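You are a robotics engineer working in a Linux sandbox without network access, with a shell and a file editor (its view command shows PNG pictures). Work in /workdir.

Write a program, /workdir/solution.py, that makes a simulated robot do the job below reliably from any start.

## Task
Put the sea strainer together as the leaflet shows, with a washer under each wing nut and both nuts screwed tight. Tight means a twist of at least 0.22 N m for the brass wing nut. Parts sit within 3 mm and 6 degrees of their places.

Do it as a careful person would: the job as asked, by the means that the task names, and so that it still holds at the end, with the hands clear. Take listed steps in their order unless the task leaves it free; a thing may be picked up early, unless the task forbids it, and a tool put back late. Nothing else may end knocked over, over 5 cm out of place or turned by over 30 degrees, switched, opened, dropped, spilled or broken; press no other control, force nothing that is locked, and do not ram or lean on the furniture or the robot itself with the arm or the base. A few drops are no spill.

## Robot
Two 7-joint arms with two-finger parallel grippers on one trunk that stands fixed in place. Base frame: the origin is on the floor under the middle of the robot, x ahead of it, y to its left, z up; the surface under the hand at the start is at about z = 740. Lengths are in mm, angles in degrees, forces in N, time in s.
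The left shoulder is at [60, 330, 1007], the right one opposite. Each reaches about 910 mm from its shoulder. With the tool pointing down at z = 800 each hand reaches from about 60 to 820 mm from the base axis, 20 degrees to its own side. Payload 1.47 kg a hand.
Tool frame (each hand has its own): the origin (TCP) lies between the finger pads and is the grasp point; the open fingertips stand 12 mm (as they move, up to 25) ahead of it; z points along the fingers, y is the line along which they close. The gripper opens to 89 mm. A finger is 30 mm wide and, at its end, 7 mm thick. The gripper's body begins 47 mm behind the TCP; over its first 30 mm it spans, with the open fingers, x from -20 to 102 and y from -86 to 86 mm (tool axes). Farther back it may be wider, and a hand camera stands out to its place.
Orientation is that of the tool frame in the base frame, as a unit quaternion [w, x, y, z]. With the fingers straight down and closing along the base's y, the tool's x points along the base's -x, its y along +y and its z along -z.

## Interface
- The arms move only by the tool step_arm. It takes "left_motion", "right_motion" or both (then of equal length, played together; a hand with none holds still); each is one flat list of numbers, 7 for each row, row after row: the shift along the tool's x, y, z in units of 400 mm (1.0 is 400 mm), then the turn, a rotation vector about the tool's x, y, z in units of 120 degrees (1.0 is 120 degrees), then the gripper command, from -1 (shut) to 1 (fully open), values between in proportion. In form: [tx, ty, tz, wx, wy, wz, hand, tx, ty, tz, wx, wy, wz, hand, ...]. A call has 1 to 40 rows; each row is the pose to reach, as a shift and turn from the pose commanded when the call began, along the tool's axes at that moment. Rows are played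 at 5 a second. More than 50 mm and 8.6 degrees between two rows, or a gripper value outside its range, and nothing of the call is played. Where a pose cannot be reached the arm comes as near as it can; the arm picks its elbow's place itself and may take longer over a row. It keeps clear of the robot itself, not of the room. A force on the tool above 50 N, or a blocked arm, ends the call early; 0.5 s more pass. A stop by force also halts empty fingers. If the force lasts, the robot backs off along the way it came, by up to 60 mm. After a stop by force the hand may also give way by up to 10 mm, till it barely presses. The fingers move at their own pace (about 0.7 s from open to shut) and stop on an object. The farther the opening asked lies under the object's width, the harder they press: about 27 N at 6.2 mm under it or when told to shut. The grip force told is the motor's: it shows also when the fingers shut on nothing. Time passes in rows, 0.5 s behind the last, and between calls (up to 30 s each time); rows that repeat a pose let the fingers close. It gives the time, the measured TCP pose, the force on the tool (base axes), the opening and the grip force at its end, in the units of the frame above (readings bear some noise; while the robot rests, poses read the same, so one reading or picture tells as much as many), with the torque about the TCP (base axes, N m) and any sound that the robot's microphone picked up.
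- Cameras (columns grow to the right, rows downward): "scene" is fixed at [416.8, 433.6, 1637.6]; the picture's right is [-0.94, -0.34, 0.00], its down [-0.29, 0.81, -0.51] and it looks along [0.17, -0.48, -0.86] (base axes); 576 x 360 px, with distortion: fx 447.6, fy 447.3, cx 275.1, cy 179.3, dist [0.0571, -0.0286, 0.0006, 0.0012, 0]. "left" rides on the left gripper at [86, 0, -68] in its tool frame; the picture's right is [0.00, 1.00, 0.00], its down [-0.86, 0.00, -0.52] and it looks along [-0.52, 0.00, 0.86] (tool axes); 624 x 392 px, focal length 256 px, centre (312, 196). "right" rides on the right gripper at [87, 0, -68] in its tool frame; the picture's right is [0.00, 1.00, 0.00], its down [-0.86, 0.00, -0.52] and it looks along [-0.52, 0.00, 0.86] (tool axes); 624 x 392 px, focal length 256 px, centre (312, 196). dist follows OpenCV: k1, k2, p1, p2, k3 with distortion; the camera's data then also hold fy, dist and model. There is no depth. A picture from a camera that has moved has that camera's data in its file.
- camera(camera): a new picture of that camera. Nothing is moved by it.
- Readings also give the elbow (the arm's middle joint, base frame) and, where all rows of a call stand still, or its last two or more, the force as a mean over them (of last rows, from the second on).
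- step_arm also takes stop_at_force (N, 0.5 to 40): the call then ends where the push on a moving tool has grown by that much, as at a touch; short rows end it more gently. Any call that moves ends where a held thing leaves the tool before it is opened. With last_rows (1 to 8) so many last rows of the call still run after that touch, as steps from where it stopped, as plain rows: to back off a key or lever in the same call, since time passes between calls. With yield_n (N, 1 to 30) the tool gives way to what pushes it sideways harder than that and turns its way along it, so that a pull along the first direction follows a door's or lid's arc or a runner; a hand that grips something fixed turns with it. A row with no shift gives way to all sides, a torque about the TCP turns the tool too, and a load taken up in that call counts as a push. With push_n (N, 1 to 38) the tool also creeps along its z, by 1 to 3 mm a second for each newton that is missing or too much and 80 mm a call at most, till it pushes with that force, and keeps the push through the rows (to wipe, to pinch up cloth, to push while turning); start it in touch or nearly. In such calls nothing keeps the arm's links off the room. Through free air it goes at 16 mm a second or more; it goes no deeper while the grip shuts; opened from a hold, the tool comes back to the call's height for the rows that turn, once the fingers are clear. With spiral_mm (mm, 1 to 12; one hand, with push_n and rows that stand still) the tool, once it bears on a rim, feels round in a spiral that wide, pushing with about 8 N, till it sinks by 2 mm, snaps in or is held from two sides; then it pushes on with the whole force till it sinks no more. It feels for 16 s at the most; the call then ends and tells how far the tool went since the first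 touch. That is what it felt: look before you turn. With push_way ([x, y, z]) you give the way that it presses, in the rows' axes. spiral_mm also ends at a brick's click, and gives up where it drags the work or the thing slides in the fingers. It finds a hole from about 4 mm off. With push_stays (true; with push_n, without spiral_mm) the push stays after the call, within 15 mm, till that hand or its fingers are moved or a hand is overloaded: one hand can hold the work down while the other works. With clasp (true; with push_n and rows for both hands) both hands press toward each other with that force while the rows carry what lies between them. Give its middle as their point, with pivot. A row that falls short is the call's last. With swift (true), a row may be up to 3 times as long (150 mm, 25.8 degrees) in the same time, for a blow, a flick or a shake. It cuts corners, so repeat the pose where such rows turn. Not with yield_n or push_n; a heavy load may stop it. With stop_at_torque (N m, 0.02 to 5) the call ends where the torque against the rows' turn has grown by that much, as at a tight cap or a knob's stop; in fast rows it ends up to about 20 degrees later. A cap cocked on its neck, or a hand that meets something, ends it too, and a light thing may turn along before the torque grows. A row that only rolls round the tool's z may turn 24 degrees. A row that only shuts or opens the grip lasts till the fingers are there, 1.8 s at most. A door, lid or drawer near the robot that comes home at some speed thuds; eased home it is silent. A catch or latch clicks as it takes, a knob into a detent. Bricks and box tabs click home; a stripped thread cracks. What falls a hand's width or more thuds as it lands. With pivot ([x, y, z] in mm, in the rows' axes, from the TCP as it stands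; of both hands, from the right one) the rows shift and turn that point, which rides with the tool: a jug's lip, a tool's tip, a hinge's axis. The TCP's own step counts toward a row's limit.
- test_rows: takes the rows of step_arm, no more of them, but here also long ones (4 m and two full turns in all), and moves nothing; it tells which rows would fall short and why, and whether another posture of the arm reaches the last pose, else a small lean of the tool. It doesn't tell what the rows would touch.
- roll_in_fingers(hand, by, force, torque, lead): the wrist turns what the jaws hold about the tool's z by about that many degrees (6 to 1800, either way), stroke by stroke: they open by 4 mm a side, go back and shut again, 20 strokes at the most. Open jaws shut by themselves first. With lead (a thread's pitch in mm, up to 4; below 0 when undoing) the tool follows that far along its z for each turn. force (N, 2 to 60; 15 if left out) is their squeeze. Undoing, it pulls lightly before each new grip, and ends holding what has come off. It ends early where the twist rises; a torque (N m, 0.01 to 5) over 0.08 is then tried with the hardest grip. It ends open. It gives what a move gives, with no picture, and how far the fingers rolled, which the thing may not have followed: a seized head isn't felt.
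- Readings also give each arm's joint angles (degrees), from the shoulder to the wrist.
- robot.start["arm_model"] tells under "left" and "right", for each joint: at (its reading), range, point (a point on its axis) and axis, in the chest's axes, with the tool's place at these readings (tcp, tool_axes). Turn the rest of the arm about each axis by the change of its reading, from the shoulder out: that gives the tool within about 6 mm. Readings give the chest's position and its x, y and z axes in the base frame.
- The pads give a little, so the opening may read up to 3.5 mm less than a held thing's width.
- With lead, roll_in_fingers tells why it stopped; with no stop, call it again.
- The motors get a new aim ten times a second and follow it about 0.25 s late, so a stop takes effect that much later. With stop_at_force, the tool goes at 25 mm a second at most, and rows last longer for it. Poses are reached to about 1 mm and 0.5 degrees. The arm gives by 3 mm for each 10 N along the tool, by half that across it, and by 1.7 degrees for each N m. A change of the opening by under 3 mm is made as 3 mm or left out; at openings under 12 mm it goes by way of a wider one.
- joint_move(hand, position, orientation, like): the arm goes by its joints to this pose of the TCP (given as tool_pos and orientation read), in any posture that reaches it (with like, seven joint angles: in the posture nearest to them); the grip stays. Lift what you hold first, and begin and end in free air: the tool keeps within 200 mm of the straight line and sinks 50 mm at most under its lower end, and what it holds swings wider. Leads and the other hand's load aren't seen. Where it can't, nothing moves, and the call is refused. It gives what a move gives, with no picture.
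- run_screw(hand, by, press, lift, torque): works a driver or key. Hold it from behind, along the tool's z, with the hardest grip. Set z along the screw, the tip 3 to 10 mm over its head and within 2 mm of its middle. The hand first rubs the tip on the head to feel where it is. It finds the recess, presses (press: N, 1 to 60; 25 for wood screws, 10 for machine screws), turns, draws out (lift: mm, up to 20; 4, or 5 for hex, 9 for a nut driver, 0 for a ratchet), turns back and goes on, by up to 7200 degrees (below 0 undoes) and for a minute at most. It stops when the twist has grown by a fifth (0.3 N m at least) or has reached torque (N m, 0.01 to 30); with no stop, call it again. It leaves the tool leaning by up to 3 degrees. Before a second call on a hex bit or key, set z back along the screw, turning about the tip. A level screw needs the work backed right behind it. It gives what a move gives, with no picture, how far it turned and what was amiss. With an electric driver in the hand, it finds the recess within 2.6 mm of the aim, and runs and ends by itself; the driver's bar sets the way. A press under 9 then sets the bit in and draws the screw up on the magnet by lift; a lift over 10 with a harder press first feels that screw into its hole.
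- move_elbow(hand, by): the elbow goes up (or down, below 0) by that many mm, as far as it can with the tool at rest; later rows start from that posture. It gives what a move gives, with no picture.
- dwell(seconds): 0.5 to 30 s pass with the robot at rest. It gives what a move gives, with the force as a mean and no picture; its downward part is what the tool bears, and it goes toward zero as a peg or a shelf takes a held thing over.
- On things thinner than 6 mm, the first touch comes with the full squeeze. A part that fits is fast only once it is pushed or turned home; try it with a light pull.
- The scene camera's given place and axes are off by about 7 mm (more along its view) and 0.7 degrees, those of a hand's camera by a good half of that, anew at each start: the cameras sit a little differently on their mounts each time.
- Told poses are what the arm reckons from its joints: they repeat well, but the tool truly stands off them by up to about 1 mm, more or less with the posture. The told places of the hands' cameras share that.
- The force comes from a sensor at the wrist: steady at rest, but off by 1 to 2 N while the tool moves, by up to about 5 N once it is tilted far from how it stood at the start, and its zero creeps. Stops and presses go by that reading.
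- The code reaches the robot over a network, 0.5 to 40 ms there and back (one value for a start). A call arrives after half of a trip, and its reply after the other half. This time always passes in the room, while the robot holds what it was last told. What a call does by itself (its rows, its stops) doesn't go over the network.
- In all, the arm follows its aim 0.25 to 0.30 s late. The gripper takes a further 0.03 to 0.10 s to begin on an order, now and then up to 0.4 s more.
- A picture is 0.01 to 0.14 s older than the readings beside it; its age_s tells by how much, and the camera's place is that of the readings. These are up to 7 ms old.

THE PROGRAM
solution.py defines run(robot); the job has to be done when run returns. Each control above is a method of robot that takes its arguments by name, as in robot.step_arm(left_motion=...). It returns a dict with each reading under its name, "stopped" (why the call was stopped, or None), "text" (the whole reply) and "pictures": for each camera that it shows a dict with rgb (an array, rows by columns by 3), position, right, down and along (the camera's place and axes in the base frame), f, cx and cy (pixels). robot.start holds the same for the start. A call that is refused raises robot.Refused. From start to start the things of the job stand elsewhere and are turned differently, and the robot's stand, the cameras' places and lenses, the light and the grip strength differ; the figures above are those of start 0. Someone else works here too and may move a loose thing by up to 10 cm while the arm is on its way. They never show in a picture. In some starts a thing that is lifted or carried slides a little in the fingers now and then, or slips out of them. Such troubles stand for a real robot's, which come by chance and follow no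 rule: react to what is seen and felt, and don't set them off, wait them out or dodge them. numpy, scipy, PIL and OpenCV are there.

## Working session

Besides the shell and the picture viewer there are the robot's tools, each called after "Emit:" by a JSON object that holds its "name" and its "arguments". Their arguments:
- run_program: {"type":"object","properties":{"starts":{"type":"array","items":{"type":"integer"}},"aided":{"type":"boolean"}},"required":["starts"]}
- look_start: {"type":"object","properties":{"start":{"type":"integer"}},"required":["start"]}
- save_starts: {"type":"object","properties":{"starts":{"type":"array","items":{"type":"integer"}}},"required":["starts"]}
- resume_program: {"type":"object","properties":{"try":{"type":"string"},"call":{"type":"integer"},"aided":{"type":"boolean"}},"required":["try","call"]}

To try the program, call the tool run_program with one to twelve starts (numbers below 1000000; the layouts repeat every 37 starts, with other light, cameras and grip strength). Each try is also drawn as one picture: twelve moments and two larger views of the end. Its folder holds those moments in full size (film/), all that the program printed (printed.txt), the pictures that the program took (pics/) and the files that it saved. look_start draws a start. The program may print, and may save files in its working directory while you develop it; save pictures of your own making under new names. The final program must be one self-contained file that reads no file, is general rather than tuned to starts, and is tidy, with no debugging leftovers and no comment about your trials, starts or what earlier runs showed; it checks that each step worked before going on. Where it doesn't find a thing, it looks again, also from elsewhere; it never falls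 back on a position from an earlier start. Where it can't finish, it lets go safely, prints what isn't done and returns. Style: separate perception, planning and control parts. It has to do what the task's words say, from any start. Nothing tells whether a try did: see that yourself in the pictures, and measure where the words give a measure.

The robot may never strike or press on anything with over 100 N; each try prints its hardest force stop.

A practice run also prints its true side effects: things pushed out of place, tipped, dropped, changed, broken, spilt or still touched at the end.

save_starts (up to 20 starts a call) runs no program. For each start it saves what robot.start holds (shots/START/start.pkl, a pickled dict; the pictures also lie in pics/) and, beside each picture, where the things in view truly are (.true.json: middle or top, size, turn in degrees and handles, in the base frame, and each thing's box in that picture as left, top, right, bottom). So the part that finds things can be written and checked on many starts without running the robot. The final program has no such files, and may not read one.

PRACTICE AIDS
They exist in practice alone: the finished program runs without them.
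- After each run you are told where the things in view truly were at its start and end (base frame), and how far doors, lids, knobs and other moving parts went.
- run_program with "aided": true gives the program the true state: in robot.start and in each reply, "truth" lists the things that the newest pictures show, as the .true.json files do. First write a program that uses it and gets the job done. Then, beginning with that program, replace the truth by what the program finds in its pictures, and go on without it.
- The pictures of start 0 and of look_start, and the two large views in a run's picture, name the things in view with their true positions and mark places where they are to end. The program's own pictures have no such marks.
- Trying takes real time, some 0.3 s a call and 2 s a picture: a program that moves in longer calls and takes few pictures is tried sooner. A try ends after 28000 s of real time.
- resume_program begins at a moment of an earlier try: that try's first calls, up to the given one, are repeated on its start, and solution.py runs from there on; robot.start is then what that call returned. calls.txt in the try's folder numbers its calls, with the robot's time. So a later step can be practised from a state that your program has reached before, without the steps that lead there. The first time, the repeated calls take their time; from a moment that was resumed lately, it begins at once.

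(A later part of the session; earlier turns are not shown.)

```bash
cd /workdir; cat src/p0_base.py src/p2_world.py
```

```text
"""Assemble the sea strainer: basket, seal, lid, yoke, two washers and two wing nuts.

Perception fits models of the parts to the pictures, planning picks a hand, a grip and a free way,
control plays the moves, and the job runs the leaflet's steps and checks each of them.
Lengths are in mm, angles in degrees; a pose is a 4 x 4 matrix in the base frame.
"""
import functools
import itertools
from collections import namedtuple
from dataclasses import dataclass, replace

import cv2
import numpy as np
from scipy.spatial.transform import Rotation

# ======================================================================================
# Geometry
# ======================================================================================

HANDS = ("left", "right")
TABLE_Z = 740.0
UP = np.array([0.0, 0.0, 1.0])


def pose(rotation=np.eye(3), position=(0, 0, 0)):
    matrix = np.eye(4)
    matrix[:3, :3], matrix[:3, 3] = rotation, position
    return matrix


def shift(x=0.0, y=0.0, z=0.0):
    return pose(position=(x, y, z))


def turn(x=0.0, y=0.0, z=0.0):
    """The turn by a rotation vector."""
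    return pose(cv2.Rodrigues(np.radians([x, y, z]))[0])


def turn_about(point, vector):
    return shift(*point) @ turn(*vector) @ shift(*-np.asarray(point))


def inverse(matrix):
    return pose(matrix[:3, :3].T, -matrix[:3, :3].T @ matrix[:3, 3])


def apply(matrix, points):
    return np.asarray(points) @ matrix[:3, :3].T + matrix[:3, 3]


def rotation_vector(matrix):
    return Rotation.from_matrix(matrix[:3, :3]).as_rotvec(degrees=True)


def norm(vector):
    return np.linalg.norm(vector, axis=-1)


def unit(vector):
    return vector / (norm(vector)[..., None] + 1e-12)


def bearing(vector):
    return float(np.degrees(np.arctan2(vector[1], vector[0])))


def tilt(matrix):
    """The angle between a pose's z axis and the upright."""
    return float(np.degrees(np.arccos(np.clip(matrix[2, 2], -1, 1))))


def wrap(angle, period=360.0):
    return (angle + period / 2) % period - period / 2


def swing(source, target):
    """The rotation vector of the shortest turn from one direction to another."""
    axis = np.cross(source, target)
    return unit(axis) * np.degrees(np.arctan2(norm(axis), np.dot(source, target)))


def mean_pose(poses):
    attitude = Rotation.from_matrix([matrix[:3, :3] for matrix in poses]).mean()
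    return pose(attitude.as_matrix(), np.mean([matrix[:3, 3] for matrix in poses], axis=0))


def ramp(value, low, high):
    return np.clip((value - low) / (high - low), 0, 1)


# ======================================================================================
# Models of the parts and of the gripper
# ======================================================================================

BRONZE, BRASS, STEEL, BLACK, BLUE, MESH = range(1, 7)

STUD_Y, STUD_TOP, LIP_TOP = 68.0, 117.0, 84.0
THREAD_PITCH = 1.25
LEAFLET_WIDTH, LEAFLET_LENGTH, LEAFLET_SLOPE, LEAFLET_THICKNESS = 420.0, 297.0, 60.0, 4.0


class Shape:
    """A rigid thing as a union of convex solids, each given by its corners and its material."""

    def __init__(self, solids):
        self.points = np.vstack([corners for corners, _ in solids])
        self.materials = np.array([material for _, material in solids])
        self.counts = np.array([len(corners) for corners, _ in solids])
        self.starts = np.cumsum(self.counts) - self.counts
        self.middle = (self.points.min(0) + self.points.max(0)) / 2
        self.radius = norm(self.points - self.middle).max()

    def cloud(self):
        """Points inside the shape, in such an order that any first few are spread evenly through it."""
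        solids = np.split(self.points, self.starts[1:])
        inner = np.vstack([corners + share * (corners.mean(0) - corners) for corners in solids for share in (0.2, 0.6)])
        chosen, distances = [inner[0]], np.inf
        while len(chosen) < 160:
            distances = np.minimum(distances, norm(inner - chosen[-1]))
            chosen.append(inner[distances.argmax()])
        return np.array(chosen)


def circle(radius, sides=32, centre=(0, 0)):
    """A polygon that keeps as close to the circle as it can."""
    angles = np.linspace(0, 2 * np.pi, sides, endpoint=False)
    radius = radius * 3 / (1 + 2 * np.cos(np.pi / sides))
    return radius * np.c_[np.cos(angles), np.sin(angles)] + centre


def rectangle(width, length, corner=0.5):
    rim = circle(corner, 16)
    return rim + np.sign(rim + 1e-9) * (width / 2 - corner, length / 2 - corner)


def prism(outline, low, high, material, layers=1, place=np.eye(4), top=None):
    top = outline if top is None else top
    rims = [np.c_[outline + (top - outline) * t, np.full(len(outline), low + (high - low) * t)]
            for t in np.linspace(0, 1, layers + 1)]
    return [(apply(place, np.vstack(pair)), material) for pair in zip(rims, rims[1:])]


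def ring(outer, inner, low, high, material, sides=32, centre=(0, 0)):
    a, b = circle(outer, sides, centre), circle(inner, sides, centre)
    return [prism(np.array([a[i - 1], a[i], b[i], b[i - 1]]), low, high, material)[0] for i in range(sides)]


def box(x, y, z):
    return [(np.array(list(itertools.product(x, y, z)), float), BLACK)]


def body_shape():
    solids = prism(rectangle(90.5, 110.5, 2.5), 0, 6, BRONZE) + prism(circle(39.7), 6, 70, BRONZE, 6)
    solids += ring(48, 35, 70, 79.3, BRONZE) + ring(37, 35, 80, LIP_TOP, BRONZE, 24)
    for side, height in ((1, 49.0), (-1, 29.0)):
        outlet = shift(z=height) @ turn(y=90 * side)
        solids += prism(circle(11.6, 16), 51, 82, BRASS, place=outlet)
        solids += prism(circle(16.4, 6), 36, 51, BRASS, place=outlet)
        solids += prism(rectangle(24.4, 44, 10) + (0, side * 58), 69.8, 78.8, BRONZE)
        solids += prism(circle(3.9, 12, (0, side * STUD_Y)), 79, STUD_TOP, STEEL, 10)
        for x in (-36, 36):
            solids += prism(circle(4.5, 6, (x, side * 46)), 6, 12, STEEL)
    return Shape(solids)


def yoke_shape():
    solids = ring(35, 26, 0, 8, BRONZE)
    for side in (1, -1):
        solids += ring(12, 4.8, 0, 8, BRONZE, 16, (0, side * STUD_Y))
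        for x, y in (((-12, 12), (29, 63.2)), ((-12, -4.8), (60, STUD_Y)), ((4.8, 12), (60, STUD_Y))):
            solids.append((box(x, np.array(y) * side, (0, 8))[0][0], BRONZE))
    return Shape(solids)


def nut_shape():
    wing = np.array([(7.2, 1.6), (15.7, 6.1), (18.3, 14.3), (19.1, 17.3), (18.1, 20.3), (14.1, 21.6), (11, 20.5), (7, 9.9)])
    solids = ring(8.9, 3.8, 0, 11.3, BRASS, 14)
    for side in (1, -1):
        solids += prism(wing * (side, 1), -2.3, 2.3, BRASS, place=turn(x=90))
    return Shape(solids)


SHAPES = {
    "body": body_shape(),
    "basket": Shape(prism(circle(29.8), 0, 54, MESH, 5) + prism(circle(33.2), 54.5, 56, STEEL)
                    + prism(rectangle(7.6, 23.6, 1.5), 67.3, 85.3, BLACK, 2)),
    "seal": Shape(ring(45.8, 37.8, 0, 3.6, BLACK, 36)),
    "lid": Shape(prism(circle(32), 0, 7, BLUE) + prism(circle(45.8, 40), 7, 13, BLUE)
                 + prism(circle(25), 13, 34.8, BLUE, 3, top=circle(22.7))),
    "yoke": yoke_shape(),
    "washer": Shape(ring(11.9, 4.7, 0, 1.6, STEEL, 18)),
    "nut": nut_shape(),
}

# The height of each part's foot over the body's foot, once it is in its place.
SEAT_HEIGHT = {"basket": 14.0, "seal": 80.0, "lid": 77.0, "yoke": 91.0, "washer": 99.0, "nut": 101.0}


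def tip_reach(gap):
    """How far the fingertips stand ahead of the TCP at an opening."""
    return -29.7 + 55 * np.sqrt(1 - ((gap / 2 - 9) / 55) ** 2)


def finger_boxes(gap):
    """Boxes (x, y and z ranges in the tool frame) round the two fingers and their links."""
    tip, half, boxes = tip_reach(gap), gap / 2, []
    for side in (1, -1):
        boxes.append(((-15, 15), (side * half, side * (half + 7)), (tip - 8, tip)))
        boxes.append(((-15, 15), (side * half, side * (half + 12)), (tip - 38, tip - 8)))
        boxes.append(((-17, 17), (side * half, side * (half + 24)), (tip - 54, tip - 38)))
        boxes.append(((-17, 17), (side * min(half, 10), side * (half + 46)), (-80, tip - 54)))
    return boxes


PALM_BOXES = [((-24, 24), (-50, 50), (-75, -47)), ((-38, 38), (-50, 50), (-170, -75)),
              ((70, 107), (-18, 18), (-97, -58)), ((36, 80), (-10, 10), (-125, -85)),
              ((-57, -33), (-18, 18), (-117, -74))]


# ======================================================================================
# Perception: what is known of the bench
# ======================================================================================

LOOSE, HELD, SEATED = "loose", "held", "seated"
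GRID_CORNER, GRID_SHAPE, GRID_CELL = np.array([170.0, -750.0]), (200, 300), 5.0
FOUND_SCORE, KEPT_SCORE = 0.58, 0.45


class Ground:
    """An upper bound on the height of unknown things, cut down along each ray that runs free."""

    LEVELS = (0, 12, 25, 45, 70, 100, 135, 170, 205, 240)
    LOW, TALLEST = 30.0, 275.0

    def __init__(self):
        self.cells = GRID_CORNER + GRID_CELL * (np.dstack(np.indices(GRID_SHAPE)) + 0.5)
        self.height = np.full(GRID_SHAPE, self.TALLEST, np.float32)
        self.viewed = np.zeros(GRID_SHAPE, bool)
        self.leaflet = np.zeros(GRID_SHAPE, bool)
        self.bare_looks = np.zeros(GRID_SHAPE)
        self.marked_looks = np.zeros(GRID_SHAPE)

    @property
    def smooth(self):
        """Where the top is bare and shows no edge of a rest or the like."""
        return (self.bare_looks > 0) & (self.marked_looks <= 0.2 * self.bare_looks)

    def add_leaflet(self, foot):
        """Sets the heights where the leaflet leans; no later view changes them."""
        behind, aside = np.moveaxis((self.cells - foot[:2, 3]) @ foot[:2, :2], -1, 0)
        slope = np.radians(LEAFLET_SLOPE)
        self.leaflet = (behind > -3) & (behind < LEAFLET_LENGTH * np.cos(slope) + 12) & (abs(aside) < LEAFLET_WIDTH / 2 + 6)
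        self.height[self.leaflet] = np.clip(behind * np.tan(slope) + 10, self.LOW + 1, self.TALLEST)[self.leaflet]
        self.viewed |= self.leaflet

    def carve(self, view, models):
        known = np.zeros(view.fingers.shape, np.uint8)
        for kind, place in models:
            fill_hull(known, view.project(apply(place, SHAPES[kind].points)), 1)
        known = grow(known > 0, 4)
        table = self._large_patches(view.table | known, 4000)
        tall = self._hulls(self._large_patches(view.pale & ~known & ~view.fingers, 1200))
        bench = np.zeros(table.shape, np.uint8)
        if table.any():
            fill_hull(bench, cv2.findNonZero((table & ~view.fingers).view(np.uint8))[:, 0], 1)
        free = ~grow(~(table | ((bench == 0) & ~grow(tall, 6))) | view.fingers, 1)
        for level in self.LEVELS:
            unsure = (self.height > level) & ~self.leaflet
            pixels = view.project(np.c_[self.cells[unsure], np.full(unsure.sum(), TABLE_Z + level)])
            self.height[unsure] = np.where(look_up(free, pixels, False), level, self.height[unsure])
        points = np.dstack([self.cells, np.full(GRID_SHAPE, TABLE_Z)])
        pixels = view.project(points)
        self.viewed |= look_up(~view.fingers, pixels, False)
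        bare = look_up(view.table & table & ~grow(known | view.fingers, 5), pixels, False)
        bare &= norm(points - view.place[:3, 3]) < 2 * view.focal
        self.bare_looks += bare
        self.marked_looks += bare & look_up(self._marks(view), pixels, False)

    @staticmethod
    def _large_patches(mask, area):
        mask = grow(~grow(~mask, 1), 1)
        _, labels, stats, _ = cv2.connectedComponentsWithStats(mask.view(np.uint8))
        return mask & (stats[:, cv2.CC_STAT_AREA] > area)[labels]

    @staticmethod
    def _hulls(mask):
        filled = np.zeros(mask.shape, np.uint8)
        for contour in cv2.findContours(grow(mask, 2).view(np.uint8), cv2.RETR_EXTERNAL, cv2.CHAIN_APPROX_SIMPLE)[0]:
            fill_hull(filled, contour[:, 0], 1)
        return filled > 0

    @staticmethod
    def _marks(view):
        shade = np.log(view.rgb.mean(2) + 8)
        detail = abs(cv2.GaussianBlur(shade, (0, 0), 1.0) - cv2.GaussianBlur(shade, (0, 0), 2.5))
        return grow(detail > max(0.012, 7 * np.median(detail)), 2)


class Part:
    """A loose part of the strainer; its pose is None while its place is not known."""

    def __init__(self, kind):
        self.kind, self.state = kind, LOOSE
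        self.pose, self.score, self.views = None, 0.0, []
        self.last_place = None
        self.failed_grips = []
        self.stud, self.inspected = None, False

    @property
    def middle(self):
        return apply(self.pose, SHAPES[self.kind].middle)

    def put(self, place, score=1.0, views=()):
        self.pose, self.score, self.views = place, score, list(views)
        self.last_place = self.middle

    def forget(self):
        self.state, self.pose, self.views, self.inspected = LOOSE, None, [], False


class World:
    """The body, the parts and the ground, kept up to date with every view."""

    def __init__(self):
        self.cameras = {hand: Camera() for hand in HANDS}
        self.ground = Ground()
        self.body, self.body_rating = None, 0.0
        self.parts = [Part(kind) for kind in ("yoke", "lid", "basket", "seal", "nut", "nut", "washer", "washer")]
        self.ruled_out = []

    def models(self, skip=None):
        known = [(part.kind, part.pose) for part in self.parts if part.pose is not None and part is not skip]
        return known if self.body is None else [("body", self.body)] + known

    def seat(self, kind, stud=None, body=None):
        """Where a part belongs; stud is +1 or -1 for the parts that go on a stud."""
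        return (self.body if body is None else body) @ shift(0, (stud or 0) * STUD_Y, SEAT_HEIGHT[kind])

    def loose(self, kind):
        return [part for part in self.parts if part.kind == kind and part.state == LOOSE and part.pose is not None]

    def seated(self, kind, stud=None):
        return next((part for part in self.parts if (part.kind, part.state, part.stud) == (kind, SEATED, stud)), None)

    def near_seat(self, part, stud):
        """Whether a part lies so near its place that it may have fallen into it."""
        offset = inverse(self.seat(part.kind, stud)) @ part.pose
        return norm(offset[:2, 3]) < 8 and -8 < offset[2, 3] < 14 and tilt(offset) < 15

    def by_body(self, point, within=105.0):
        return norm(point[:2] - self.body[:2, 3]) < within

    def distrust(self, part):
        """Gives up what was taken for a part, so that the search for it goes on elsewhere."""
        self.ruled_out.append((part.kind, part.middle, np.inf))
        part.forget()

    def spot_body(self, view):
        """Takes the body's pose from this view if it shows it better than any before."""
        for found in search(view, "body", []):
            if found.score * found.seen > max(self.body_rating, 0.12) and found.ground > 0.4:
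                self.body, self.body_rating = found.pose, found.score * found.seen
        self.ground.carve(view, self.models())

    def body_in(self, view):
        """The body's pose as this view shows it, which takes out the small errors of the arm's posture."""
        found = fit([view], "body", self.body, (0.8, 0.8, 0.3, 0.01, 0.01, 0.3), self.models()[1:], 4.0)
        return found.pose if found.score > 0.35 else self.body

    def update(self, view):
        for part in self.parts:
            if part.state == LOOSE and part.pose is not None:
                self._follow(part, view)
        for kind in dict.fromkeys(part.kind for part in self.parts):
            self._discover(kind, view)
        self.ground.carve(view, self.models())

    @staticmethod
    def _unsunk(kind, place, view):
        """Draws a pose that lies partly under the bench top back along the camera's ray."""
        ray = view.place[:3, 3] - place[:3, 3]
        sunk = max(TABLE_Z - apply(place, SHAPES[kind].points)[:, 2].min(), 0)
        return shift(*ray * min(sunk, 3.0) / ray[2]) @ place

    def _follow(self, part, view):
        """Refines a known part's pose, or gives the part up for lost where the view shows it is not there."""
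        kind, others, middle = part.kind, self.models(part), part.middle
        here = match(view, kind, part.pose, others, 3.0)
        scale = view.scale(middle)
        if here is None or here.seen < 0.45 or scale < 0.45:
            return
        best_scale = max((earlier.scale(middle) for earlier in part.views), default=0.0)
        if scale < 0.6 * best_scale:
            if here.fill < 0.08 and here.seen > 0.8 and scale > 0.7:
                part.forget()
            return
        level = max(apply(part.pose, SHAPES[kind].points)[:, 2].min(), TABLE_Z)
        guesses = [part.pose] + best_resting_poses(view, kind, accounted_for(view, others), middle, level)
        reach = np.clip(4 * scale, 3, 8)
        fits = sorted((fit([view], kind, guess, LOOSE_SPREADS[kind], others, reach) for guess in guesses),
                      key=merit, reverse=True)
        if fits[0].score < KEPT_SCORE:
            if here.seen > 0.65 or here.fill < 0.15:
                self.ruled_out.append((kind, middle, scale))
                part.forget()
            return
        views = sorted(part.views[-5:], key=lambda earlier: -earlier.scale(middle))[:2] + [view]
        if len(views) > 1:
            joint = max((fit(views, kind, found.pose, LOOSE_SPREADS[kind], others, 3.0) for found in fits[:3]),
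                        key=lambda found: found.score)
            if fit([view], kind, joint.pose, (0.3,) * 6, others, 2.0).score > fits[0].score - 0.08:
                part.put(self._unsunk(kind, joint.pose, view), joint.score, part.views + [view])
                return
        part.put(self._unsunk(kind, fits[0].pose, view), fits[0].score, [view])

    def _discover(self, kind, view):
        """Searches the view for parts of a kind that are missing or were only poorly seen."""
        def open_parts():
            return sorted((part for part in self.parts if part.kind == kind and part.state == LOOSE
                           and (part.pose is None or part.score < 0.7)), key=lambda part: part.pose is not None)

        def plausible(point):
            return not any(ruled == kind and norm(point[:2] - place[:2]) < 25 and view.scale(point) < 0.7 * scale
                           for ruled, place, scale in self.ruled_out)

        if not open_parts():
            return
        for found in search(view, kind, self.models(), plausible):
            if found.score > FOUND_SCORE and found.seen > 0.55 and found.ground > 0.5 and open_parts():
                part = open_parts()[0]
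                if part.pose is None or found.score > part.score + 0.15:
                    part.put(found.pose, found.score, [view])

    def find_fallen(self, kind, views, near):
        """Searches views from several sides for a missing part that does not lie flat on the bench."""
        found = locate(views, kind, self.models(), near)
        if found.score > KEPT_SCORE and found.seen > 0.35:
            part = next(part for part in self.parts if part.kind == kind and part.pose is None)
            part.put(found.pose, found.score, views)

    def in_hand(self, part, view, grip):
        """Fits a held part, which is expected at the pose grip in the tool's frame."""
        others, pads = self.models(part), shift(z=20.0)

        def attempt(change, spreads=(3.0, 0.5, 1.0, 1.0, 5.0, 3.0)):
            guess = view.tool @ pads @ change @ inverse(pads) @ grip
            return fit([view], part.kind, guess, spreads, others, 7.0, view.tool)

        best = attempt(np.eye(4))
        if part.kind == "basket":
            steady = attempt(np.eye(4), (0.5, 0.3, 1.0, 0.3, 0.5, 1.0))
            best = steady if steady.score > best.score - 0.05 else best
        if best.score < 0.7:
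            changes = [shift(x=x, z=z) for x, z in ((6, 0), (-6, 0), (0, 4), (12, 0), (-12, 0))]
            changes += [turn(y=angle) for angle in (12, -12, 28, -28)]
            rolls = {"nut": (25, -25, 70, -70, 110, -110), "seal": (6, -6, 12, -12)}.get(part.kind, ())
            changes += [turn(x=angle) for angle in rolls]
            other = max(map(attempt, changes), key=lambda found: found.score)
            best = other if other.score > best.score + 0.08 else best
        return best

    def on_seat(self, part, view, guess):
        """Fits a part that was let go on the body; returns the fit and its pose in its seat's frame."""
        body = self.body_in(view)
        spreads = (2.0, 2.0, 2.0, 0.5, 0.5, 5.0) if part.kind == "basket" else (2.0, 2.0, 2.0, 2.0, 2.0, 5.0)
        if part.stud:
            spreads = (0.4, 0.4, 3.0, 2.0, 2.0, 15.0)
        found = fit([view], part.kind, body @ inverse(self.body) @ guess, spreads, self.models(part), 6.0)
        return found, inverse(self.seat(part.kind, part.stud, body)) @ found.pose


def sits(kind, offset):
    """Whether a part at this pose in its seat's frame is in its place."""
    aside, high, lean = {"nut": (2.0, 13.0, 12.0), "washer": (2.0, 6.0, 15.0)}.get(kind, (2.8, 2.5, 5.0))
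    turned = abs(wrap(bearing(offset[:3, 0]), 180)) if kind == "basket" else 0.0
    return norm(offset[:2, 3]) < aside and -3 < offset[2, 3] < high and tilt(offset) < lean and turned < 5


def rides(offset):
    """Whether a seal at this pose in its seat's frame may lie on the lip instead of round it."""
    return 1.3 < norm(offset[:2, 3]) < 9 and norm(offset[:2, 3]) + offset[2, 3] > 2.3
```

```bash
cd /workdir; cat src/p3_plan.py
```

```text
# ======================================================================================
# Planning: reach, room, grips and ways
# ======================================================================================

SIDE = {"left": 1.0, "right": -1.0}
SHOULDER = {hand: np.array([60.0, 330.0 * side, 1007.0]) for hand, side in SIDE.items()}
UPPER_ARM, FOREARM, WRIST_OFFSET, WRIST_TO_TCP = 297.7, 351.1, 76.0, 246.8
FOREARM_CRANK = 12.8
LONGEST_STRETCH = UPPER_ARM + FOREARM - 5.0
ROLL_RANGE = (20.0, 335.0)
DOWN = pose(np.diag([-1.0, 1.0, -1.0]))
FULLY_OPEN = 89.0
HOVER_HEIGHT = STUD_TOP + 10.0
RELEASE_HEIGHT = {"seal": 4.0, "washer": 7.0, "nut": 6.0}
LEANS = (0, 8, -8, 16, -16, 25, -25, 35, -35)
STEEP_LEANS = LEANS + (45, -45, 55, -55)

Plan = namedtuple("Plan", "hand part tool entry pinch seats cost")


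@dataclass
class Pinch:
    """A way to take a part, in the part's own frame."""

    point: tuple  # lies between the pads
    across: np.ndarray  # the line along which they close
    depth: float  # how far the tips go past the point
    slack: float  # by how much they may stay short of that
    width: float  # the opening on the part
    opening: float  # the opening on the way to it
    may_seat: bool = True
    leans: tuple = LEANS  # about the closing line
    offset: float = 9.0  # how far the point may lie toward the lower edge of a leaning finger
    press: float = 0.0  # how hard the tips are pressed on what the part lies on
    cost: float = 0.0


def wrist_of(hand, tools):
    """The wrist's centre for tool poses, when the arm is to be stretched least."""
    axis = tools[..., :3, 2]
    on_axis = tools[..., :3, 3] - WRIST_TO_TCP * axis
    back = SHOULDER[hand] - on_axis
    return on_axis + WRIST_OFFSET * unit(back - axis * (back * axis).sum(-1)[..., None])


def forearm_of(hand, wrist):
    """The way from the wrist to the elbow, when the elbow stands as high as it can."""
    back = SHOULDER[hand] - wrist
    stretch, back = norm(back)[..., None], unit(back)
    along = np.minimum((stretch ** 2 + FOREARM ** 2 - UPPER_ARM ** 2) / (2 * stretch), FOREARM)
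    return back * along + unit(UP - back * back[..., 2:]) * np.sqrt(FOREARM ** 2 - along ** 2)


def outward(hand, tools):
    """The bearing of the wrist from the shoulder."""
    way = tools[..., :3, 3] - WRIST_TO_TCP * tools[..., :3, 2] - SHOULDER[hand]
    return np.degrees(np.arctan2(way[..., 1], way[..., 0]))


def heading_of(tools):
    """How far tools are turned about the upright, their lean left aside."""
    x, z = tools[..., :3, 0], tools[..., :3, 2]
    level = x + (x[..., 2] / (1 - z[..., 2]))[..., None] * (z - UP)
    return np.degrees(np.arctan2(-level[..., 1], -level[..., 0]))


def roll_of(hand, tools):
    """The turn of the wrist's last joint; at 0 the camera stands toward the shoulder."""
    return (SIDE[hand] * (heading_of(tools) - outward(hand, tools)) + 10) % 360 - 10


def tool_pose(hand, point, roll, lean=0.0, back=0.0):
    """A tool that points at a point from some way back, leaning toward its shoulder."""
    way = bearing(np.asarray(point) - SHOULDER[hand])
    return shift(*point) @ turn(z=way) @ turn(y=-lean) @ turn(z=SIDE[hand] * roll) @ DOWN @ shift(z=-back)


def strain(hand, tools):
    """How awkward tool poses are for an arm; infinite where it cannot take them."""
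    wrist = wrist_of(hand, tools)
    stretch, forearm = norm(wrist - SHOULDER[hand]), forearm_of(hand, wrist)
    way, axis, roll = np.radians(outward(hand, tools)), tools[..., :3, 2], roll_of(hand, tools)
    ahead = np.degrees(np.arctan2(axis[..., 0] * np.cos(way) + axis[..., 1] * np.sin(way), -axis[..., 2]))
    aside = np.degrees(np.arcsin(np.clip(abs(axis[..., 1] * np.cos(way) - axis[..., 0] * np.sin(way)), 0, 1)))
    bend = np.degrees(np.arccos(forearm[..., 2] / FOREARM)) - FOREARM_CRANK - ahead
    spare_roll = np.minimum(roll - ROLL_RANGE[0], ROLL_RANGE[1] - roll) - 0.8 * aside
    across = np.maximum(-SIDE[hand] * np.degrees(way) - 50, 0)
    cost = (25 * ramp(stretch, LONGEST_STRETCH - 45, LONGEST_STRETCH) + 10 * ramp(-stretch, -300, -210)
            + 6 * ramp(-spare_roll, -25, 0) + 0.4 * np.maximum(aside - 20, 0) + 0.1 * np.maximum(-ahead - 15, 0)
            + np.maximum(18 - bend, 0) + across)
    possible = (stretch < LONGEST_STRETCH) & (stretch > 200) & (spare_roll > 0) & (across < 22) & (bend > -12)
    return np.where(possible, cost, np.inf)


def lean_of(tools):
    return np.degrees(np.arccos(np.clip(-tools[..., 2, 2], -1, 1)))


def box_points(boxes, spacing):
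    """Points all over the faces of boxes."""
    clouds = []
    for ranges in boxes:
        axes = [np.linspace(a, b, int(np.ceil(abs(b - a) / spacing)) + 1) for a, b in ranges]
        grid = np.stack(np.meshgrid(*axes, indexing="ij"), -1)
        inner = np.zeros(grid.shape[:3], bool)
        inner[1:-1, 1:-1, 1:-1] = True
        clouds.append(grid[~inner])
    return np.vstack(clouds)


@functools.lru_cache(None)
def hand_points(gap):
    """Points on the fingertips, and on the rest of the hand."""
    boxes = finger_boxes(gap)
    return box_points(boxes[:2] + boxes[4:6], 6.0), box_points(boxes[2:4] + boxes[6:] + PALM_BOXES, 13.0)


class Space:
    """The heights of all that a hand must keep clear of, as it stands now, and the room under overhangs."""

    CELL = GRID_CELL / 2

    def __init__(self, world, skip=None, tallest=Ground.TALLEST):
        unknown = np.where((world.ground.height > Ground.LOW) & (world.ground.height <= tallest), world.ground.height, 0)
        self.arm_heights = self._finer(grow(unknown * world.ground.viewed, 12))
        unknown = self._finer(grow(unknown, 1))
        solids = [points[start:start + count] - TABLE_Z * UP for kind, place in world.models(skip)
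                  for points in [apply(place, SHAPES[kind].points)]
                  for start, count in zip(SHAPES[kind].starts, SHAPES[kind].counts)]
        self.heights = np.maximum(self._raster(solids), unknown)
        self.near_heights, self.wide_heights = grow(self.heights, 1), grow(self.heights, 3)
        standing = [points for points in solids if points[:, 2].min() < 14]
        self.floors = grow(np.maximum(self._raster(standing), unknown), 1)
        depths = [(0, 0, Ground.TALLEST) + points * (1, 1, -1) for points in solids if points[:, 2].min() >= 14]
        depths = grow(self._raster(depths), 3)
        self.ceilings = np.where(depths > 0, Ground.TALLEST - depths - 4, -np.inf)

    @staticmethod
    def _finer(image):
        return cv2.resize(image, None, fx=2, fy=2, interpolation=cv2.INTER_NEAREST)

    def _cells(self, points):
        return ((points[..., :2] - GRID_CORNER) / self.CELL - 0.5)[..., ::-1]

    def _raster(self, solids):
        heights = np.zeros(2 * np.array(GRID_SHAPE), np.float32)
        for points in sorted(solids, key=lambda points: points[:, 2].max()):
            fill_hull(heights, self._cells(points), points[:, 2].max())
        return heights

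    def clearance(self, hand, tools, gap, load=None, snug=False, beneath=False):
        """How far each tool pose could sink before the hand, its arm or its load met something."""
        def carried(points):
            return points @ np.swapaxes(tools[..., :3, :3], -1, -2) + tools[..., None, :3, 3]

        def over(heights, points, outside=Ground.TALLEST):
            cells, levels = self._cells(points), points[..., 2] - TABLE_Z
            heights = look_up(heights, cells, outside)
            if beneath:
                heights = np.where(levels < look_up(self.ceilings, cells, 0.0), look_up(self.floors, cells, 0.0), heights)
            return (levels - heights).min(-1)

        tips, rest = hand_points(round(gap))
        room = np.minimum(over(self.heights if snug else self.near_heights, carried(tips)),
                          over(self.near_heights if snug else self.wide_heights, carried(rest)) - 4)
        if load is not None:
            room = np.minimum(room, over(self.wide_heights, carried(load)))
        wrist = wrist_of(hand, tools)
        forearm = forearm_of(hand, wrist)
        links = np.concatenate([wrist[..., None, :] + forearm[..., None, :] * np.linspace(0, 0.8, 6)[:, None],
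                                carried(np.array([(0, 0, -200.0), (0, 0, -260.0)]))], axis=-2)
        return np.minimum(room, over(self.arm_heights, links, 0.0) - 58)


def route(hand, start, start_roll, goal, space, gap, load=None, margin=18.0):
    """The legs of a way over all obstacles: straight up, across, straight down. None if there is none."""
    ends = (start, goal)
    leans = [swing(-UP, tool[:3, 2]) for tool in ends]
    rolls = (start_roll, roll_of(hand, goal))
    headings = [outward(hand, tool) + SIDE[hand] * roll for tool, roll in zip(ends, rolls)]
    length = max(norm(goal[:3, 3] - start[:3, 3]), 1.5 * abs(headings[1] - headings[0]), 2 * norm(leans[1] - leans[0]))
    shares = np.linspace(0, 1, int(length / 10) + 2)

    def between(pair, share):
        return pair[0] + (pair[1] - pair[0]) * share

    tools = np.array([shift(*between((start[:3, 3], goal[:3, 3]), share)) @ turn(*between(leans, share))
                      @ turn(z=between(headings, share)) @ DOWN for share in shares])
    for _ in range(3):
        lifts = np.maximum(margin - space.clearance(hand, tools, gap, load), 0)
        lifts = (lifts - 12.0 * abs(np.subtract.outer(*[np.arange(len(tools))] * 2))).max(1)
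        tools[:, 2, 3] += np.minimum(np.maximum.accumulate(lifts), np.maximum.accumulate(lifts[::-1])[::-1])
        way = wrist_of(hand, tools) - SHOULDER[hand]
        excess = norm(way[:, :2]) - np.sqrt(np.maximum((LONGEST_STRETCH + 3) ** 2 - way[:, 2] ** 2, 0))
        if excess.max() < 0.5:
            return [[tools[0]], list(tools[1:]), [goal]]
        if excess[-1] > 3 or excess[0] > 8:
            return None
        tools[:, :2, 3] -= unit(way[:, :2]) * np.maximum(excess, 0)[:, None]
    return None


def way_out(world, hand, start, gap, part, load):
    """Legs that take a hand up and aside where it stands too near something tall to rise over it."""
    space = Space(world, part)
    risen = shift(z=max(10 - Space(world, part, 70.0).clearance(hand, start, gap, load), 0)) @ start
    if space.clearance(hand, risen, gap, load) > 0:
        return None
    for distance in (12, 25, 45, 70):
        tools = np.array([shift(*turn(z=angle)[:3, 0] * distance) @ risen for angle in range(0, 360, 30)])
        free = (space.clearance(hand, tools, gap, load) > 0) & np.isfinite(strain(hand, tools))
        if free.any():
            return [[risen], [shift(*unit((tools[free] - risen)[:, :3, 3].mean(0)) * (distance + 8)) @ risen]]
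    return None


def roll_from(hand, point, side):
    """The roll at which a hand's camera stands on a given side of a point, told as a bearing."""
    return SIDE[hand] * (side + 180 - bearing(point - SHOULDER[hand])) % 360


def viewpoints(hand, point, distance, space, roll, aside=0.0):
    """Tool poses from which the hand's camera sees a point, the handiest and nearest to a roll first."""
    rolls = np.clip(roll + np.arange(-300, 301, 30.0), ROLL_RANGE[0] + 12, ROLL_RANGE[1] - 12)
    options = [(turned, lean) for turned in np.unique(rolls) for lean in (0, 10, 20, 32, 45)]
    tools = np.array([tool_pose(hand, point, turned, lean, distance) @ shift(y=aside) for turned, lean in options])
    lifts = np.maximum(20 - space.clearance(hand, tools, FULLY_OPEN), 0)
    tools[:, 2, 3] += lifts
    costs = strain(hand, tools) + 0.25 * lifts + [0.6 * lean + 0.25 * abs(turned - roll) for turned, lean in options]
    return [(costs[i], tools[i]) for i in np.argsort(costs) if np.isfinite(costs[i])]


def pinches(kind, place):
    x, y, z = np.eye(3)
    compass = [turn(z=angle)[:3, 0] for angle in range(0, 360, 15)]
    upright, on_edge = tilt(place) < 35, abs(tilt(place) - 90) < 44
    level = compass[:12] if tilt(place) > 165 else [unit(np.cross(UP, place[2, :3]))]

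    def by_faces(points, thickness, depth=9.0):
        return [Pinch(point, z, depth, 3.0, thickness, thickness + 18, False, STEEP_LEANS) for point in points if on_edge]

    if kind == "basket":
        by_wall = [Pinch((0, 0, 30), way, 9.0, 6.0, 61.0, 89.0, False, STEEP_LEANS) for way in level]
        return [Pinch((0, 0, 78), x, 9.0, 6.0, 8.0, 32.0)] * (tilt(place) < 65) + by_wall * (not upright)
    if kind == "seal":
        return ([Pinch(40.5 * way + 1.8 * z, way, 2.4, 3.0, 10.5, 29.0) for way in compass]
                + by_faces([41.8 * way + 1.8 * z for way in compass], 4.0))
    if kind == "lid":
        if upright:
            return [Pinch((0, 0, 24), way, 8.0, 6.0, 50.0, 70.0) for way in compass[:12]]
        return ([Pinch((0, 0, 29), way, 9.0, 5.0, 48.0, 68.0, True, STEEP_LEANS, 0.0) for way in level]
                + [Pinch((0, 0, 3.5), way, 3.0, 2.5, 64.0, 84.0, False, STEEP_LEANS) for way in level]
                + by_faces([40 * way + 10 * z for way in compass], 6.0, 5.0))
    if kind == "yoke":
        depth, ends = 3.3 if tilt(place) < 20 else 7.0, (y, -y)
        return ([Pinch(4 * z, x, depth, 3.3, 70.0, 89.0)]
                + [Pinch(52 * end + 4 * z, y, depth, 3.3, 56.0, 72.0, False, offset=0.0) for end in ends]
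                + [Pinch(50 * end + 4 * z, x, depth, 3.3, 24.0, 44.0, False) for end in ends]
                + by_faces([far * end + 4 * z for end in ends for far in (40, 54, 68)]
                           + [30 * way + 4 * z for way in compass[::3]], 8.0))
    if kind == "washer":
        underside = (0, 0, 0.8 - 0.8 * np.sign(place[2, 2]))
        by_corner = [Pinch(underside, way, 0.0, 3.5, 22.3, 30.0, leans=(46, -46, 54, -54), offset=16.0, press=7.0)
                     for way in compass[:12]]
        by_pads = [Pinch((0, 0, 0.8), way, 4.6, 3.0, 23.5, 36.0, leans=(0,)) for way in compass[:12]]
        return by_corner + by_pads * bool(place[2, 3] > TABLE_Z + 4.5)
    return nut_pinches(place, compass[:12])


def nut_pinches(place, compass):
    """The boss of a standing nut, the wing tips of a lying one, and any way at all for a nut that is hemmed in."""
    x, y, z = np.eye(3)
    if tilt(place) < 35:
        found = [Pinch((0, 0, 6), y, 3.5, 2.5, 17.5, 34.0)]
    else:
        found = [Pinch((0, 0, 17), unit(x - place[2, :3] * place[2, 0]), 7.0, 5.0, 38.6, 54.0, False, STEEP_LEANS)]
    for way in compass:
        across = place[:3, :3].T @ turn(z=bearing(place[:3, 0]))[:3, :3] @ way
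        along = (SHAPES["nut"].points - 11 * z) @ across
        middle = 11 * z + across * (along.max() + along.min()) / 2
        found.append(Pinch(middle, across, 7.0, 5.0, np.ptp(along), np.ptp(along) + 13, False, STEEP_LEANS, 4.0,
                           cost=90 + 40 * abs(way[0])))
    return found


def grips(kind, place):
    """Tool poses that pinch a part, leaning about the closing line by several angles, with their pinches."""
    floor = {"lid": 14.0, "washer": -5.0, "seal": -0.7}.get(kind, 0.0) if tilt(place) < 35 else -100.0
    for pinch in pinches(kind, place):
        across, point = place[:3, :3] @ pinch.across, apply(place, pinch.point)
        down = -place[:3, 2] if tilt(place) < 25 else -UP
        down = unit(down - across * np.dot(down, across))
        if abs(across[2]) > (0.42 if tilt(place) < 25 else 0.7):
            continue
        tip = tip_reach(pinch.width)
        corners = np.array([(x, y * (pinch.width / 2 + 4), tip) for x in (15, -15) for y in (1, -1)])
        for way, lean in itertools.product((across, -across), pinch.leans):
            tool = pose(np.c_[np.cross(way, down), way, down], point) @ turn(y=lean)
            tool = tool @ shift(x=np.clip(0.45 * lean, -pinch.offset, pinch.offset), z=pinch.depth - tip)
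            lowest = apply(tool, corners)
            sunk = max(floor - apply(inverse(place), lowest)[:, 2].min(), TABLE_Z - lowest[:, 2].min(), 0)
            tool = shift(z=sunk) @ tool
            if kind == "nut" or tilt(place) < 25 or not in_its_own_way(kind, place, tool, pinch.opening):
                yield tool, pinch


def in_its_own_way(kind, place, tool, opening):
    """Whether the open hand would meet the very part that it comes down to take."""
    points = apply(place, np.vstack([SHAPES[kind].points, SHAPES[kind].cloud]))
    points = apply(inverse(tool), points - np.multiply.outer((0, 8, 16, 28, 40), UP)[:, None]).reshape(-1, 1, 3)
    boxes = np.sort(finger_boxes(opening) + PALM_BOXES)
    return bool(((points > boxes[..., 0]) & (points < boxes[..., 1])).all(-1).any())


def unhooking(world, part):
    """The moves that swing a ring out from under the lug it hangs on; a single null move for any other part."""
    x, y, z = apply(inverse(world.body), part.middle)
    if part.kind not in ("seal", "yoke") or tilt(part.pose) < 45 or norm((x, abs(y) - 62, z - 52)) > 30:
        return [np.eye(4)]
    pivot, axis = apply(world.body, (0, np.sign(y) * 55, 83)), np.sign(y) * world.body[:3, 0]
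    short = {"seal": 28, "yoke": 42}[part.kind] - bearing((83 - z, abs(y) - 55))
    return [turn_about(pivot, axis * angle) for angle in np.arange(0, max(short, 0) + 3, 3.0)]


def seat_tools(world, kind, stud, grip, hand):
    """The tool poses that put a held part on its seat, in every way that it may sit, and their costs."""
    seat = world.seat(kind, stud)
    yaws = (0, 180) if kind in ("basket", "yoke") else range(0, 360, 15)
    leans = (0, 2, 4, 6, 8) if stud else (0,)
    way = turn(z=bearing(seat[:3, 3] - SHOULDER[hand]) + 90)[:3, 0]
    options = list(itertools.product(leans, yaws))
    tools = np.array([turn_about(seat[:3, 3], -lean * way) @ seat @ turn(z=yaw) for lean, yaw in options]) @ inverse(grip)
    tools = shift(z=RELEASE_HEIGHT.get(kind, 0.0)) @ tools
    hover = shift(z=HOVER_HEIGHT - SEAT_HEIGHT[kind] - RELEASE_HEIGHT.get(kind, 0.0))
    costs = np.maximum(strain(hand, tools), strain(hand, hover @ tools)) + [12.0 * lean for lean, _ in options]
    if kind == "nut":
        costs += 0.2 * np.maximum(abs(roll_of(hand, tools) - stroke_rolls(hand)[0]) - 20, 0)
    if kind == "washer":
        costs += 25 * abs(tools[:, :3, 1] @ seat[:3, 1])
    return tools, costs


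def stroke_rolls(hand):
    """The rolls between which a hand turns a nut clockwise by half a turn."""
    return (75.0, 255.0) if hand == "right" else (275.0, 95.0)


def best_seat_tool(world, space, kind, stud, grip, gap, hand, extra=lambda tools: 0.0):
    tools, costs = seat_tools(world, kind, stud, grip, hand)
    costs = costs + extra(tools)
    order = [i for i in np.argsort(costs)[:24] if np.isfinite(costs[i])]
    if order:
        for i, room in zip(order, space.clearance(hand, tools[order], gap, snug=True)):
            if room > -3.0:
                return tools[i], costs[i]
    return None, np.inf


def righting_limit(kind, grip):
    """How far the hand can lean over to stand a held part up; its camera is in the way on one side."""
    down = -grip[:3, 2]
    if abs(down[1]) > 0.6:
        return 0.0 if kind == "nut" else 45.0
    return 58.0 if down[0] < 0 else 34.0


def shortfall(kind, grip):
    """By how much a held part falls short of upright when the hand leans over as far as it can."""
    return max(np.degrees(np.arccos(np.clip(-grip[2, 2], -1, 1))) - righting_limit(kind, grip), 0.0)


def entry_to(space, hand, part, tool, opening, snug):
    """From where a hand that comes straight down gets to a grip: the grip itself, or beside an overhang; or None."""
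    sideways = part.kind in ("nut", "washer") and part.middle[2] < TABLE_Z + 25 and lean_of(tool) > 20
    if space.clearance(hand, tool, opening, snug=snug, beneath=sideways) < -2.5:
        return None
    if not sideways:
        return tool
    way = unit(-tool[:3, 2] * (1, 1, 0)) + 0.3 * UP
    load = apply(inverse(tool) @ part.pose, SHAPES[part.kind].points[::3])
    for back in range(0, 90, 8):
        entry = shift(*way * back) @ tool
        if back and space.clearance(hand, entry, opening, snug=snug, beneath=True) < -2.5:
            break
        if space.clearance(hand, entry, opening, load, snug) > -5:
            return entry
    return None


def jams(space, hand, tool, pinch, moves):
    """Whether the fingers would catch something else while they close, or in the moves that follow."""
    stages = [(tool, gap) for gap in np.arange(pinch.width, pinch.opening, 4.0)] + [(np.array(moves) @ tool, pinch.width)]
    return any(np.min(space.clearance(hand, tools, gap, snug=True, beneath=True)) < -2.5 for tools, gap in stages)


def grip_costs(world, part, options):
    """How poor grips are, whichever hand takes them."""
    tools = np.array([tool for tool, _ in options])
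    standing = tilt(part.pose) < 35
    askew = np.degrees(np.arccos(np.clip(-tools[:, :3, 2] @ (part.pose[:3, 2] if standing else UP), -1, 1)))
    costs = (0.5 if standing else 0.15) * askew + 0.1 * lean_of(tools) + [pinch.cost for _, pinch in options]
    if part.kind == "seal":
        heights = np.array([apply(part.pose, pinch.point)[2] for _, pinch in options])
        costs += 12 * np.maximum(heights.max() - heights - 1.5, 0) + 5 * askew * (heights < TABLE_Z + 4.5)
    if part.kind == "washer":
        by_pads = 60 * abs(tools[:, :3, 1] @ world.body[:3, 0]) + 25 * len(part.failed_grips)
        costs = np.where([pinch.press > 0 for _, pinch in options], 70 + 2 * abs(lean_of(tools) - 54), costs + by_pads)
    for failed in part.failed_grips:
        costs += 30 * (norm(tools[:, :3, 3] - failed[:3, 3]) < 12) * (abs(tools[:, :3, 1] @ failed[:3, 1]) > 0.93)
    return costs


def plans(world, part, stud, hand_cost):
    """Ways to take a part, the best first; hand_cost rates tool poses by how far a hand has to go."""
    kind, space = part.kind, Space(world, part)
    options = list(grips(kind, part.pose))
    if not options:
        return []
    tools, base = np.array([tool for tool, _ in options]), grip_costs(world, part, options)
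    freed, ranked = shift(z=45) @ unhooking(world, part)[-1], []
    for hand in HANDS:
        costs = base + np.maximum(strain(hand, tools), strain(hand, freed @ tools)) + hand_cost(hand, tools)
        ranked += [(costs[i], hand, i) for i in np.flatnonzero(np.isfinite(costs))]
    found = []
    for cost, hand, i in sorted(ranked):
        if len(found) >= 4 and cost > sorted(plan.cost for plan in found)[1]:
            break
        tool, pinch = options[i]
        entry = entry_to(space, hand, part, tool, pinch.opening, False)
        if entry is None:
            pinch, cost = replace(pinch, opening=min(pinch.opening, pinch.width + 9)), cost + 25
            entry = entry_to(space, hand, part, tool, pinch.opening, True)
        if entry is None or world.by_body(part.middle) and jams(space, hand, tool, pinch, unhooking(world, part)):
            continue
        grip, seat_cost = inverse(tool) @ part.pose, np.inf
        if pinch.may_seat:
            seat_cost = best_seat_tool(world, space, kind, stud, grip, pinch.width + 10, hand)[1]
        seats = bool(np.isfinite(seat_cost))
        short = shortfall(kind, grip)
        detour = 90 + 20 * (tilt(part.pose) < 35 and not pinch.may_seat) + 0.8 * short + 60 * (short > 33)
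        detour += 100 * (kind == "washer" and not pinch.press)
        cost += 0.5 * norm(entry[:3, 3] - tool[:3, 3]) + (min(seat_cost, 89) if seats else detour)
        found.append(Plan(hand, part, tool, entry, pinch, seats, cost))
    return sorted(found, key=lambda plan: plan.cost)


def seating_hand(world, kind, stud):
    """The hand that is nearer to a part's seat."""
    return min(HANDS, key=lambda hand: norm(world.seat(kind, stud)[:3, 3] - SHOULDER[hand]))


def free_spots(world, space, part, hand, next_hand):
    """Bare places on the bench for a held part, handy for this hand and for the one that takes it next."""
    busy = ~world.ground.smooth | (space.heights[::2, ::2] > 0)
    busy = cv2.medianBlur(busy.view(np.uint8), 3)
    room = cv2.distanceTransform(1 - busy, cv2.DIST_L2, 5)[::4, ::4] * GRID_CELL - SHAPES[part.kind].radius
    spots = world.ground.cells[::4, ::4]
    costs = 0.8 * np.maximum(50 - room, 0) + 0.04 * norm(spots - part.middle[:2])
    for user in (hand, next_hand):
        costs += 0.25 * np.maximum(abs(norm(spots - SHOULDER[user][:2]) - 530) - 90, 0)
    costs[room < 8] = np.inf
    chosen = []
    while len(chosen) < 14 and np.isfinite(costs.min()):
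        best = np.unravel_index(costs.argmin(), costs.shape)
        chosen.append((costs[best], spots[best]))
        costs[norm(spots - spots[best]) < 45] = np.inf
    return chosen


def set_down_tools(world, part, stud, grip, gap, hand):
    """Tool poses that stand a held part on a free spot as upright as can be, the best first."""
    kind, space = part.kind, Space(world, part)
    next_hand = seating_hand(world, kind, stud)
    load = apply(grip, SHAPES[kind].points)
    lowest = np.vstack([load, box_points(finger_boxes(gap)[::4], 40.0)])
    righting = swing(UP, -grip[:3, 2])
    full = norm(righting)
    limit = min(full, righting_limit(kind, grip))
    leans = [full] if full < 20 else [lean for lean in (full, 58.0, 52.0, 45.0, 34.0, 20.0, 0.0) if lean <= limit]
    tools, costs = [], []
    for lean, yaw in itertools.product(leans, range(0, 360, 20)):
        attitude = turn(z=yaw) @ DOWN @ turn(*(-unit(righting) * lean))
        place = attitude @ grip
        attitude = shift(*-apply(place, SHAPES[kind].middle)[:2], TABLE_Z - apply(attitude, lowest)[:, 2].min()) @ attitude
        cost = 0.9 * (full - lean) + 0.1 * lean + 40 * (full - lean > 33)
        if kind == "yoke":
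            cost += 15 * abs(place[:3, 1] @ world.body[:3, 0])
        tools.append(attitude)
        costs.append(cost)
    ranked = []
    for spot_cost, spot in free_spots(world, space, part, hand, next_hand):
        there = shift(*spot) @ np.array(tools)
        total = spot_cost + np.array(costs) + np.maximum(strain(hand, there), strain(hand, shift(z=50) @ there))
        ranked += [(total[i], there[i]) for i in np.flatnonzero(np.isfinite(total))]
    ranked.sort(key=lambda entry: entry[0])
    return (tool for _, tool in ranked if space.clearance(hand, tool, min(gap + 16, FULLY_OPEN)) > -2.5)


def nudge_tools(hand, seal, way):
    """Tool poses that set the shut fingertips on a seal's edge on one side, the handiest first."""
    tips = seal[:3, 3] + 45.0 * way + (0, 0, 5.0)
    tools = np.array([tool_pose(hand, tips, roll, lean, tip_reach(0.0)) for roll in range(30, 331, 10)
                      for lean in (0, 8, 16, 24)])
    costs = strain(hand, shift(z=15) @ tools) + 2 * lean_of(tools) + 60 * abs(tools[:, :3, 0] @ way)
    return [tools[i] for i in np.argsort(costs)[:4] if np.isfinite(costs[i])]


def starting_turn(hand, tool, nut, most):
    """Rows that turn a held nut clockwise about its stud, as far as the arm can follow."""
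    rows = np.array([turn_about(nut[:3, 3], (0, 0, -angle)) @ tool for angle in np.arange(0, max(most, 1), 8.0)])
    possible = np.logical_and.accumulate(np.isfinite(strain(hand, rows)))
    return [tool] + list(rows[possible])


def fork_tool(hand, nut, roll):
    """The tool over a nut, its tips beside the wings, with the least lean that lets the arm reach; or None."""
    tips = nut[:3, 3] + (0, 0, 14.0)
    for lean in np.arange(0, 12.1, 1.0):
        tool = tool_pose(hand, tips, roll, lean, tip_reach(13.0))
        if np.isfinite(strain(hand, shift(z=14) @ tool)):
            return tool
    return None
```

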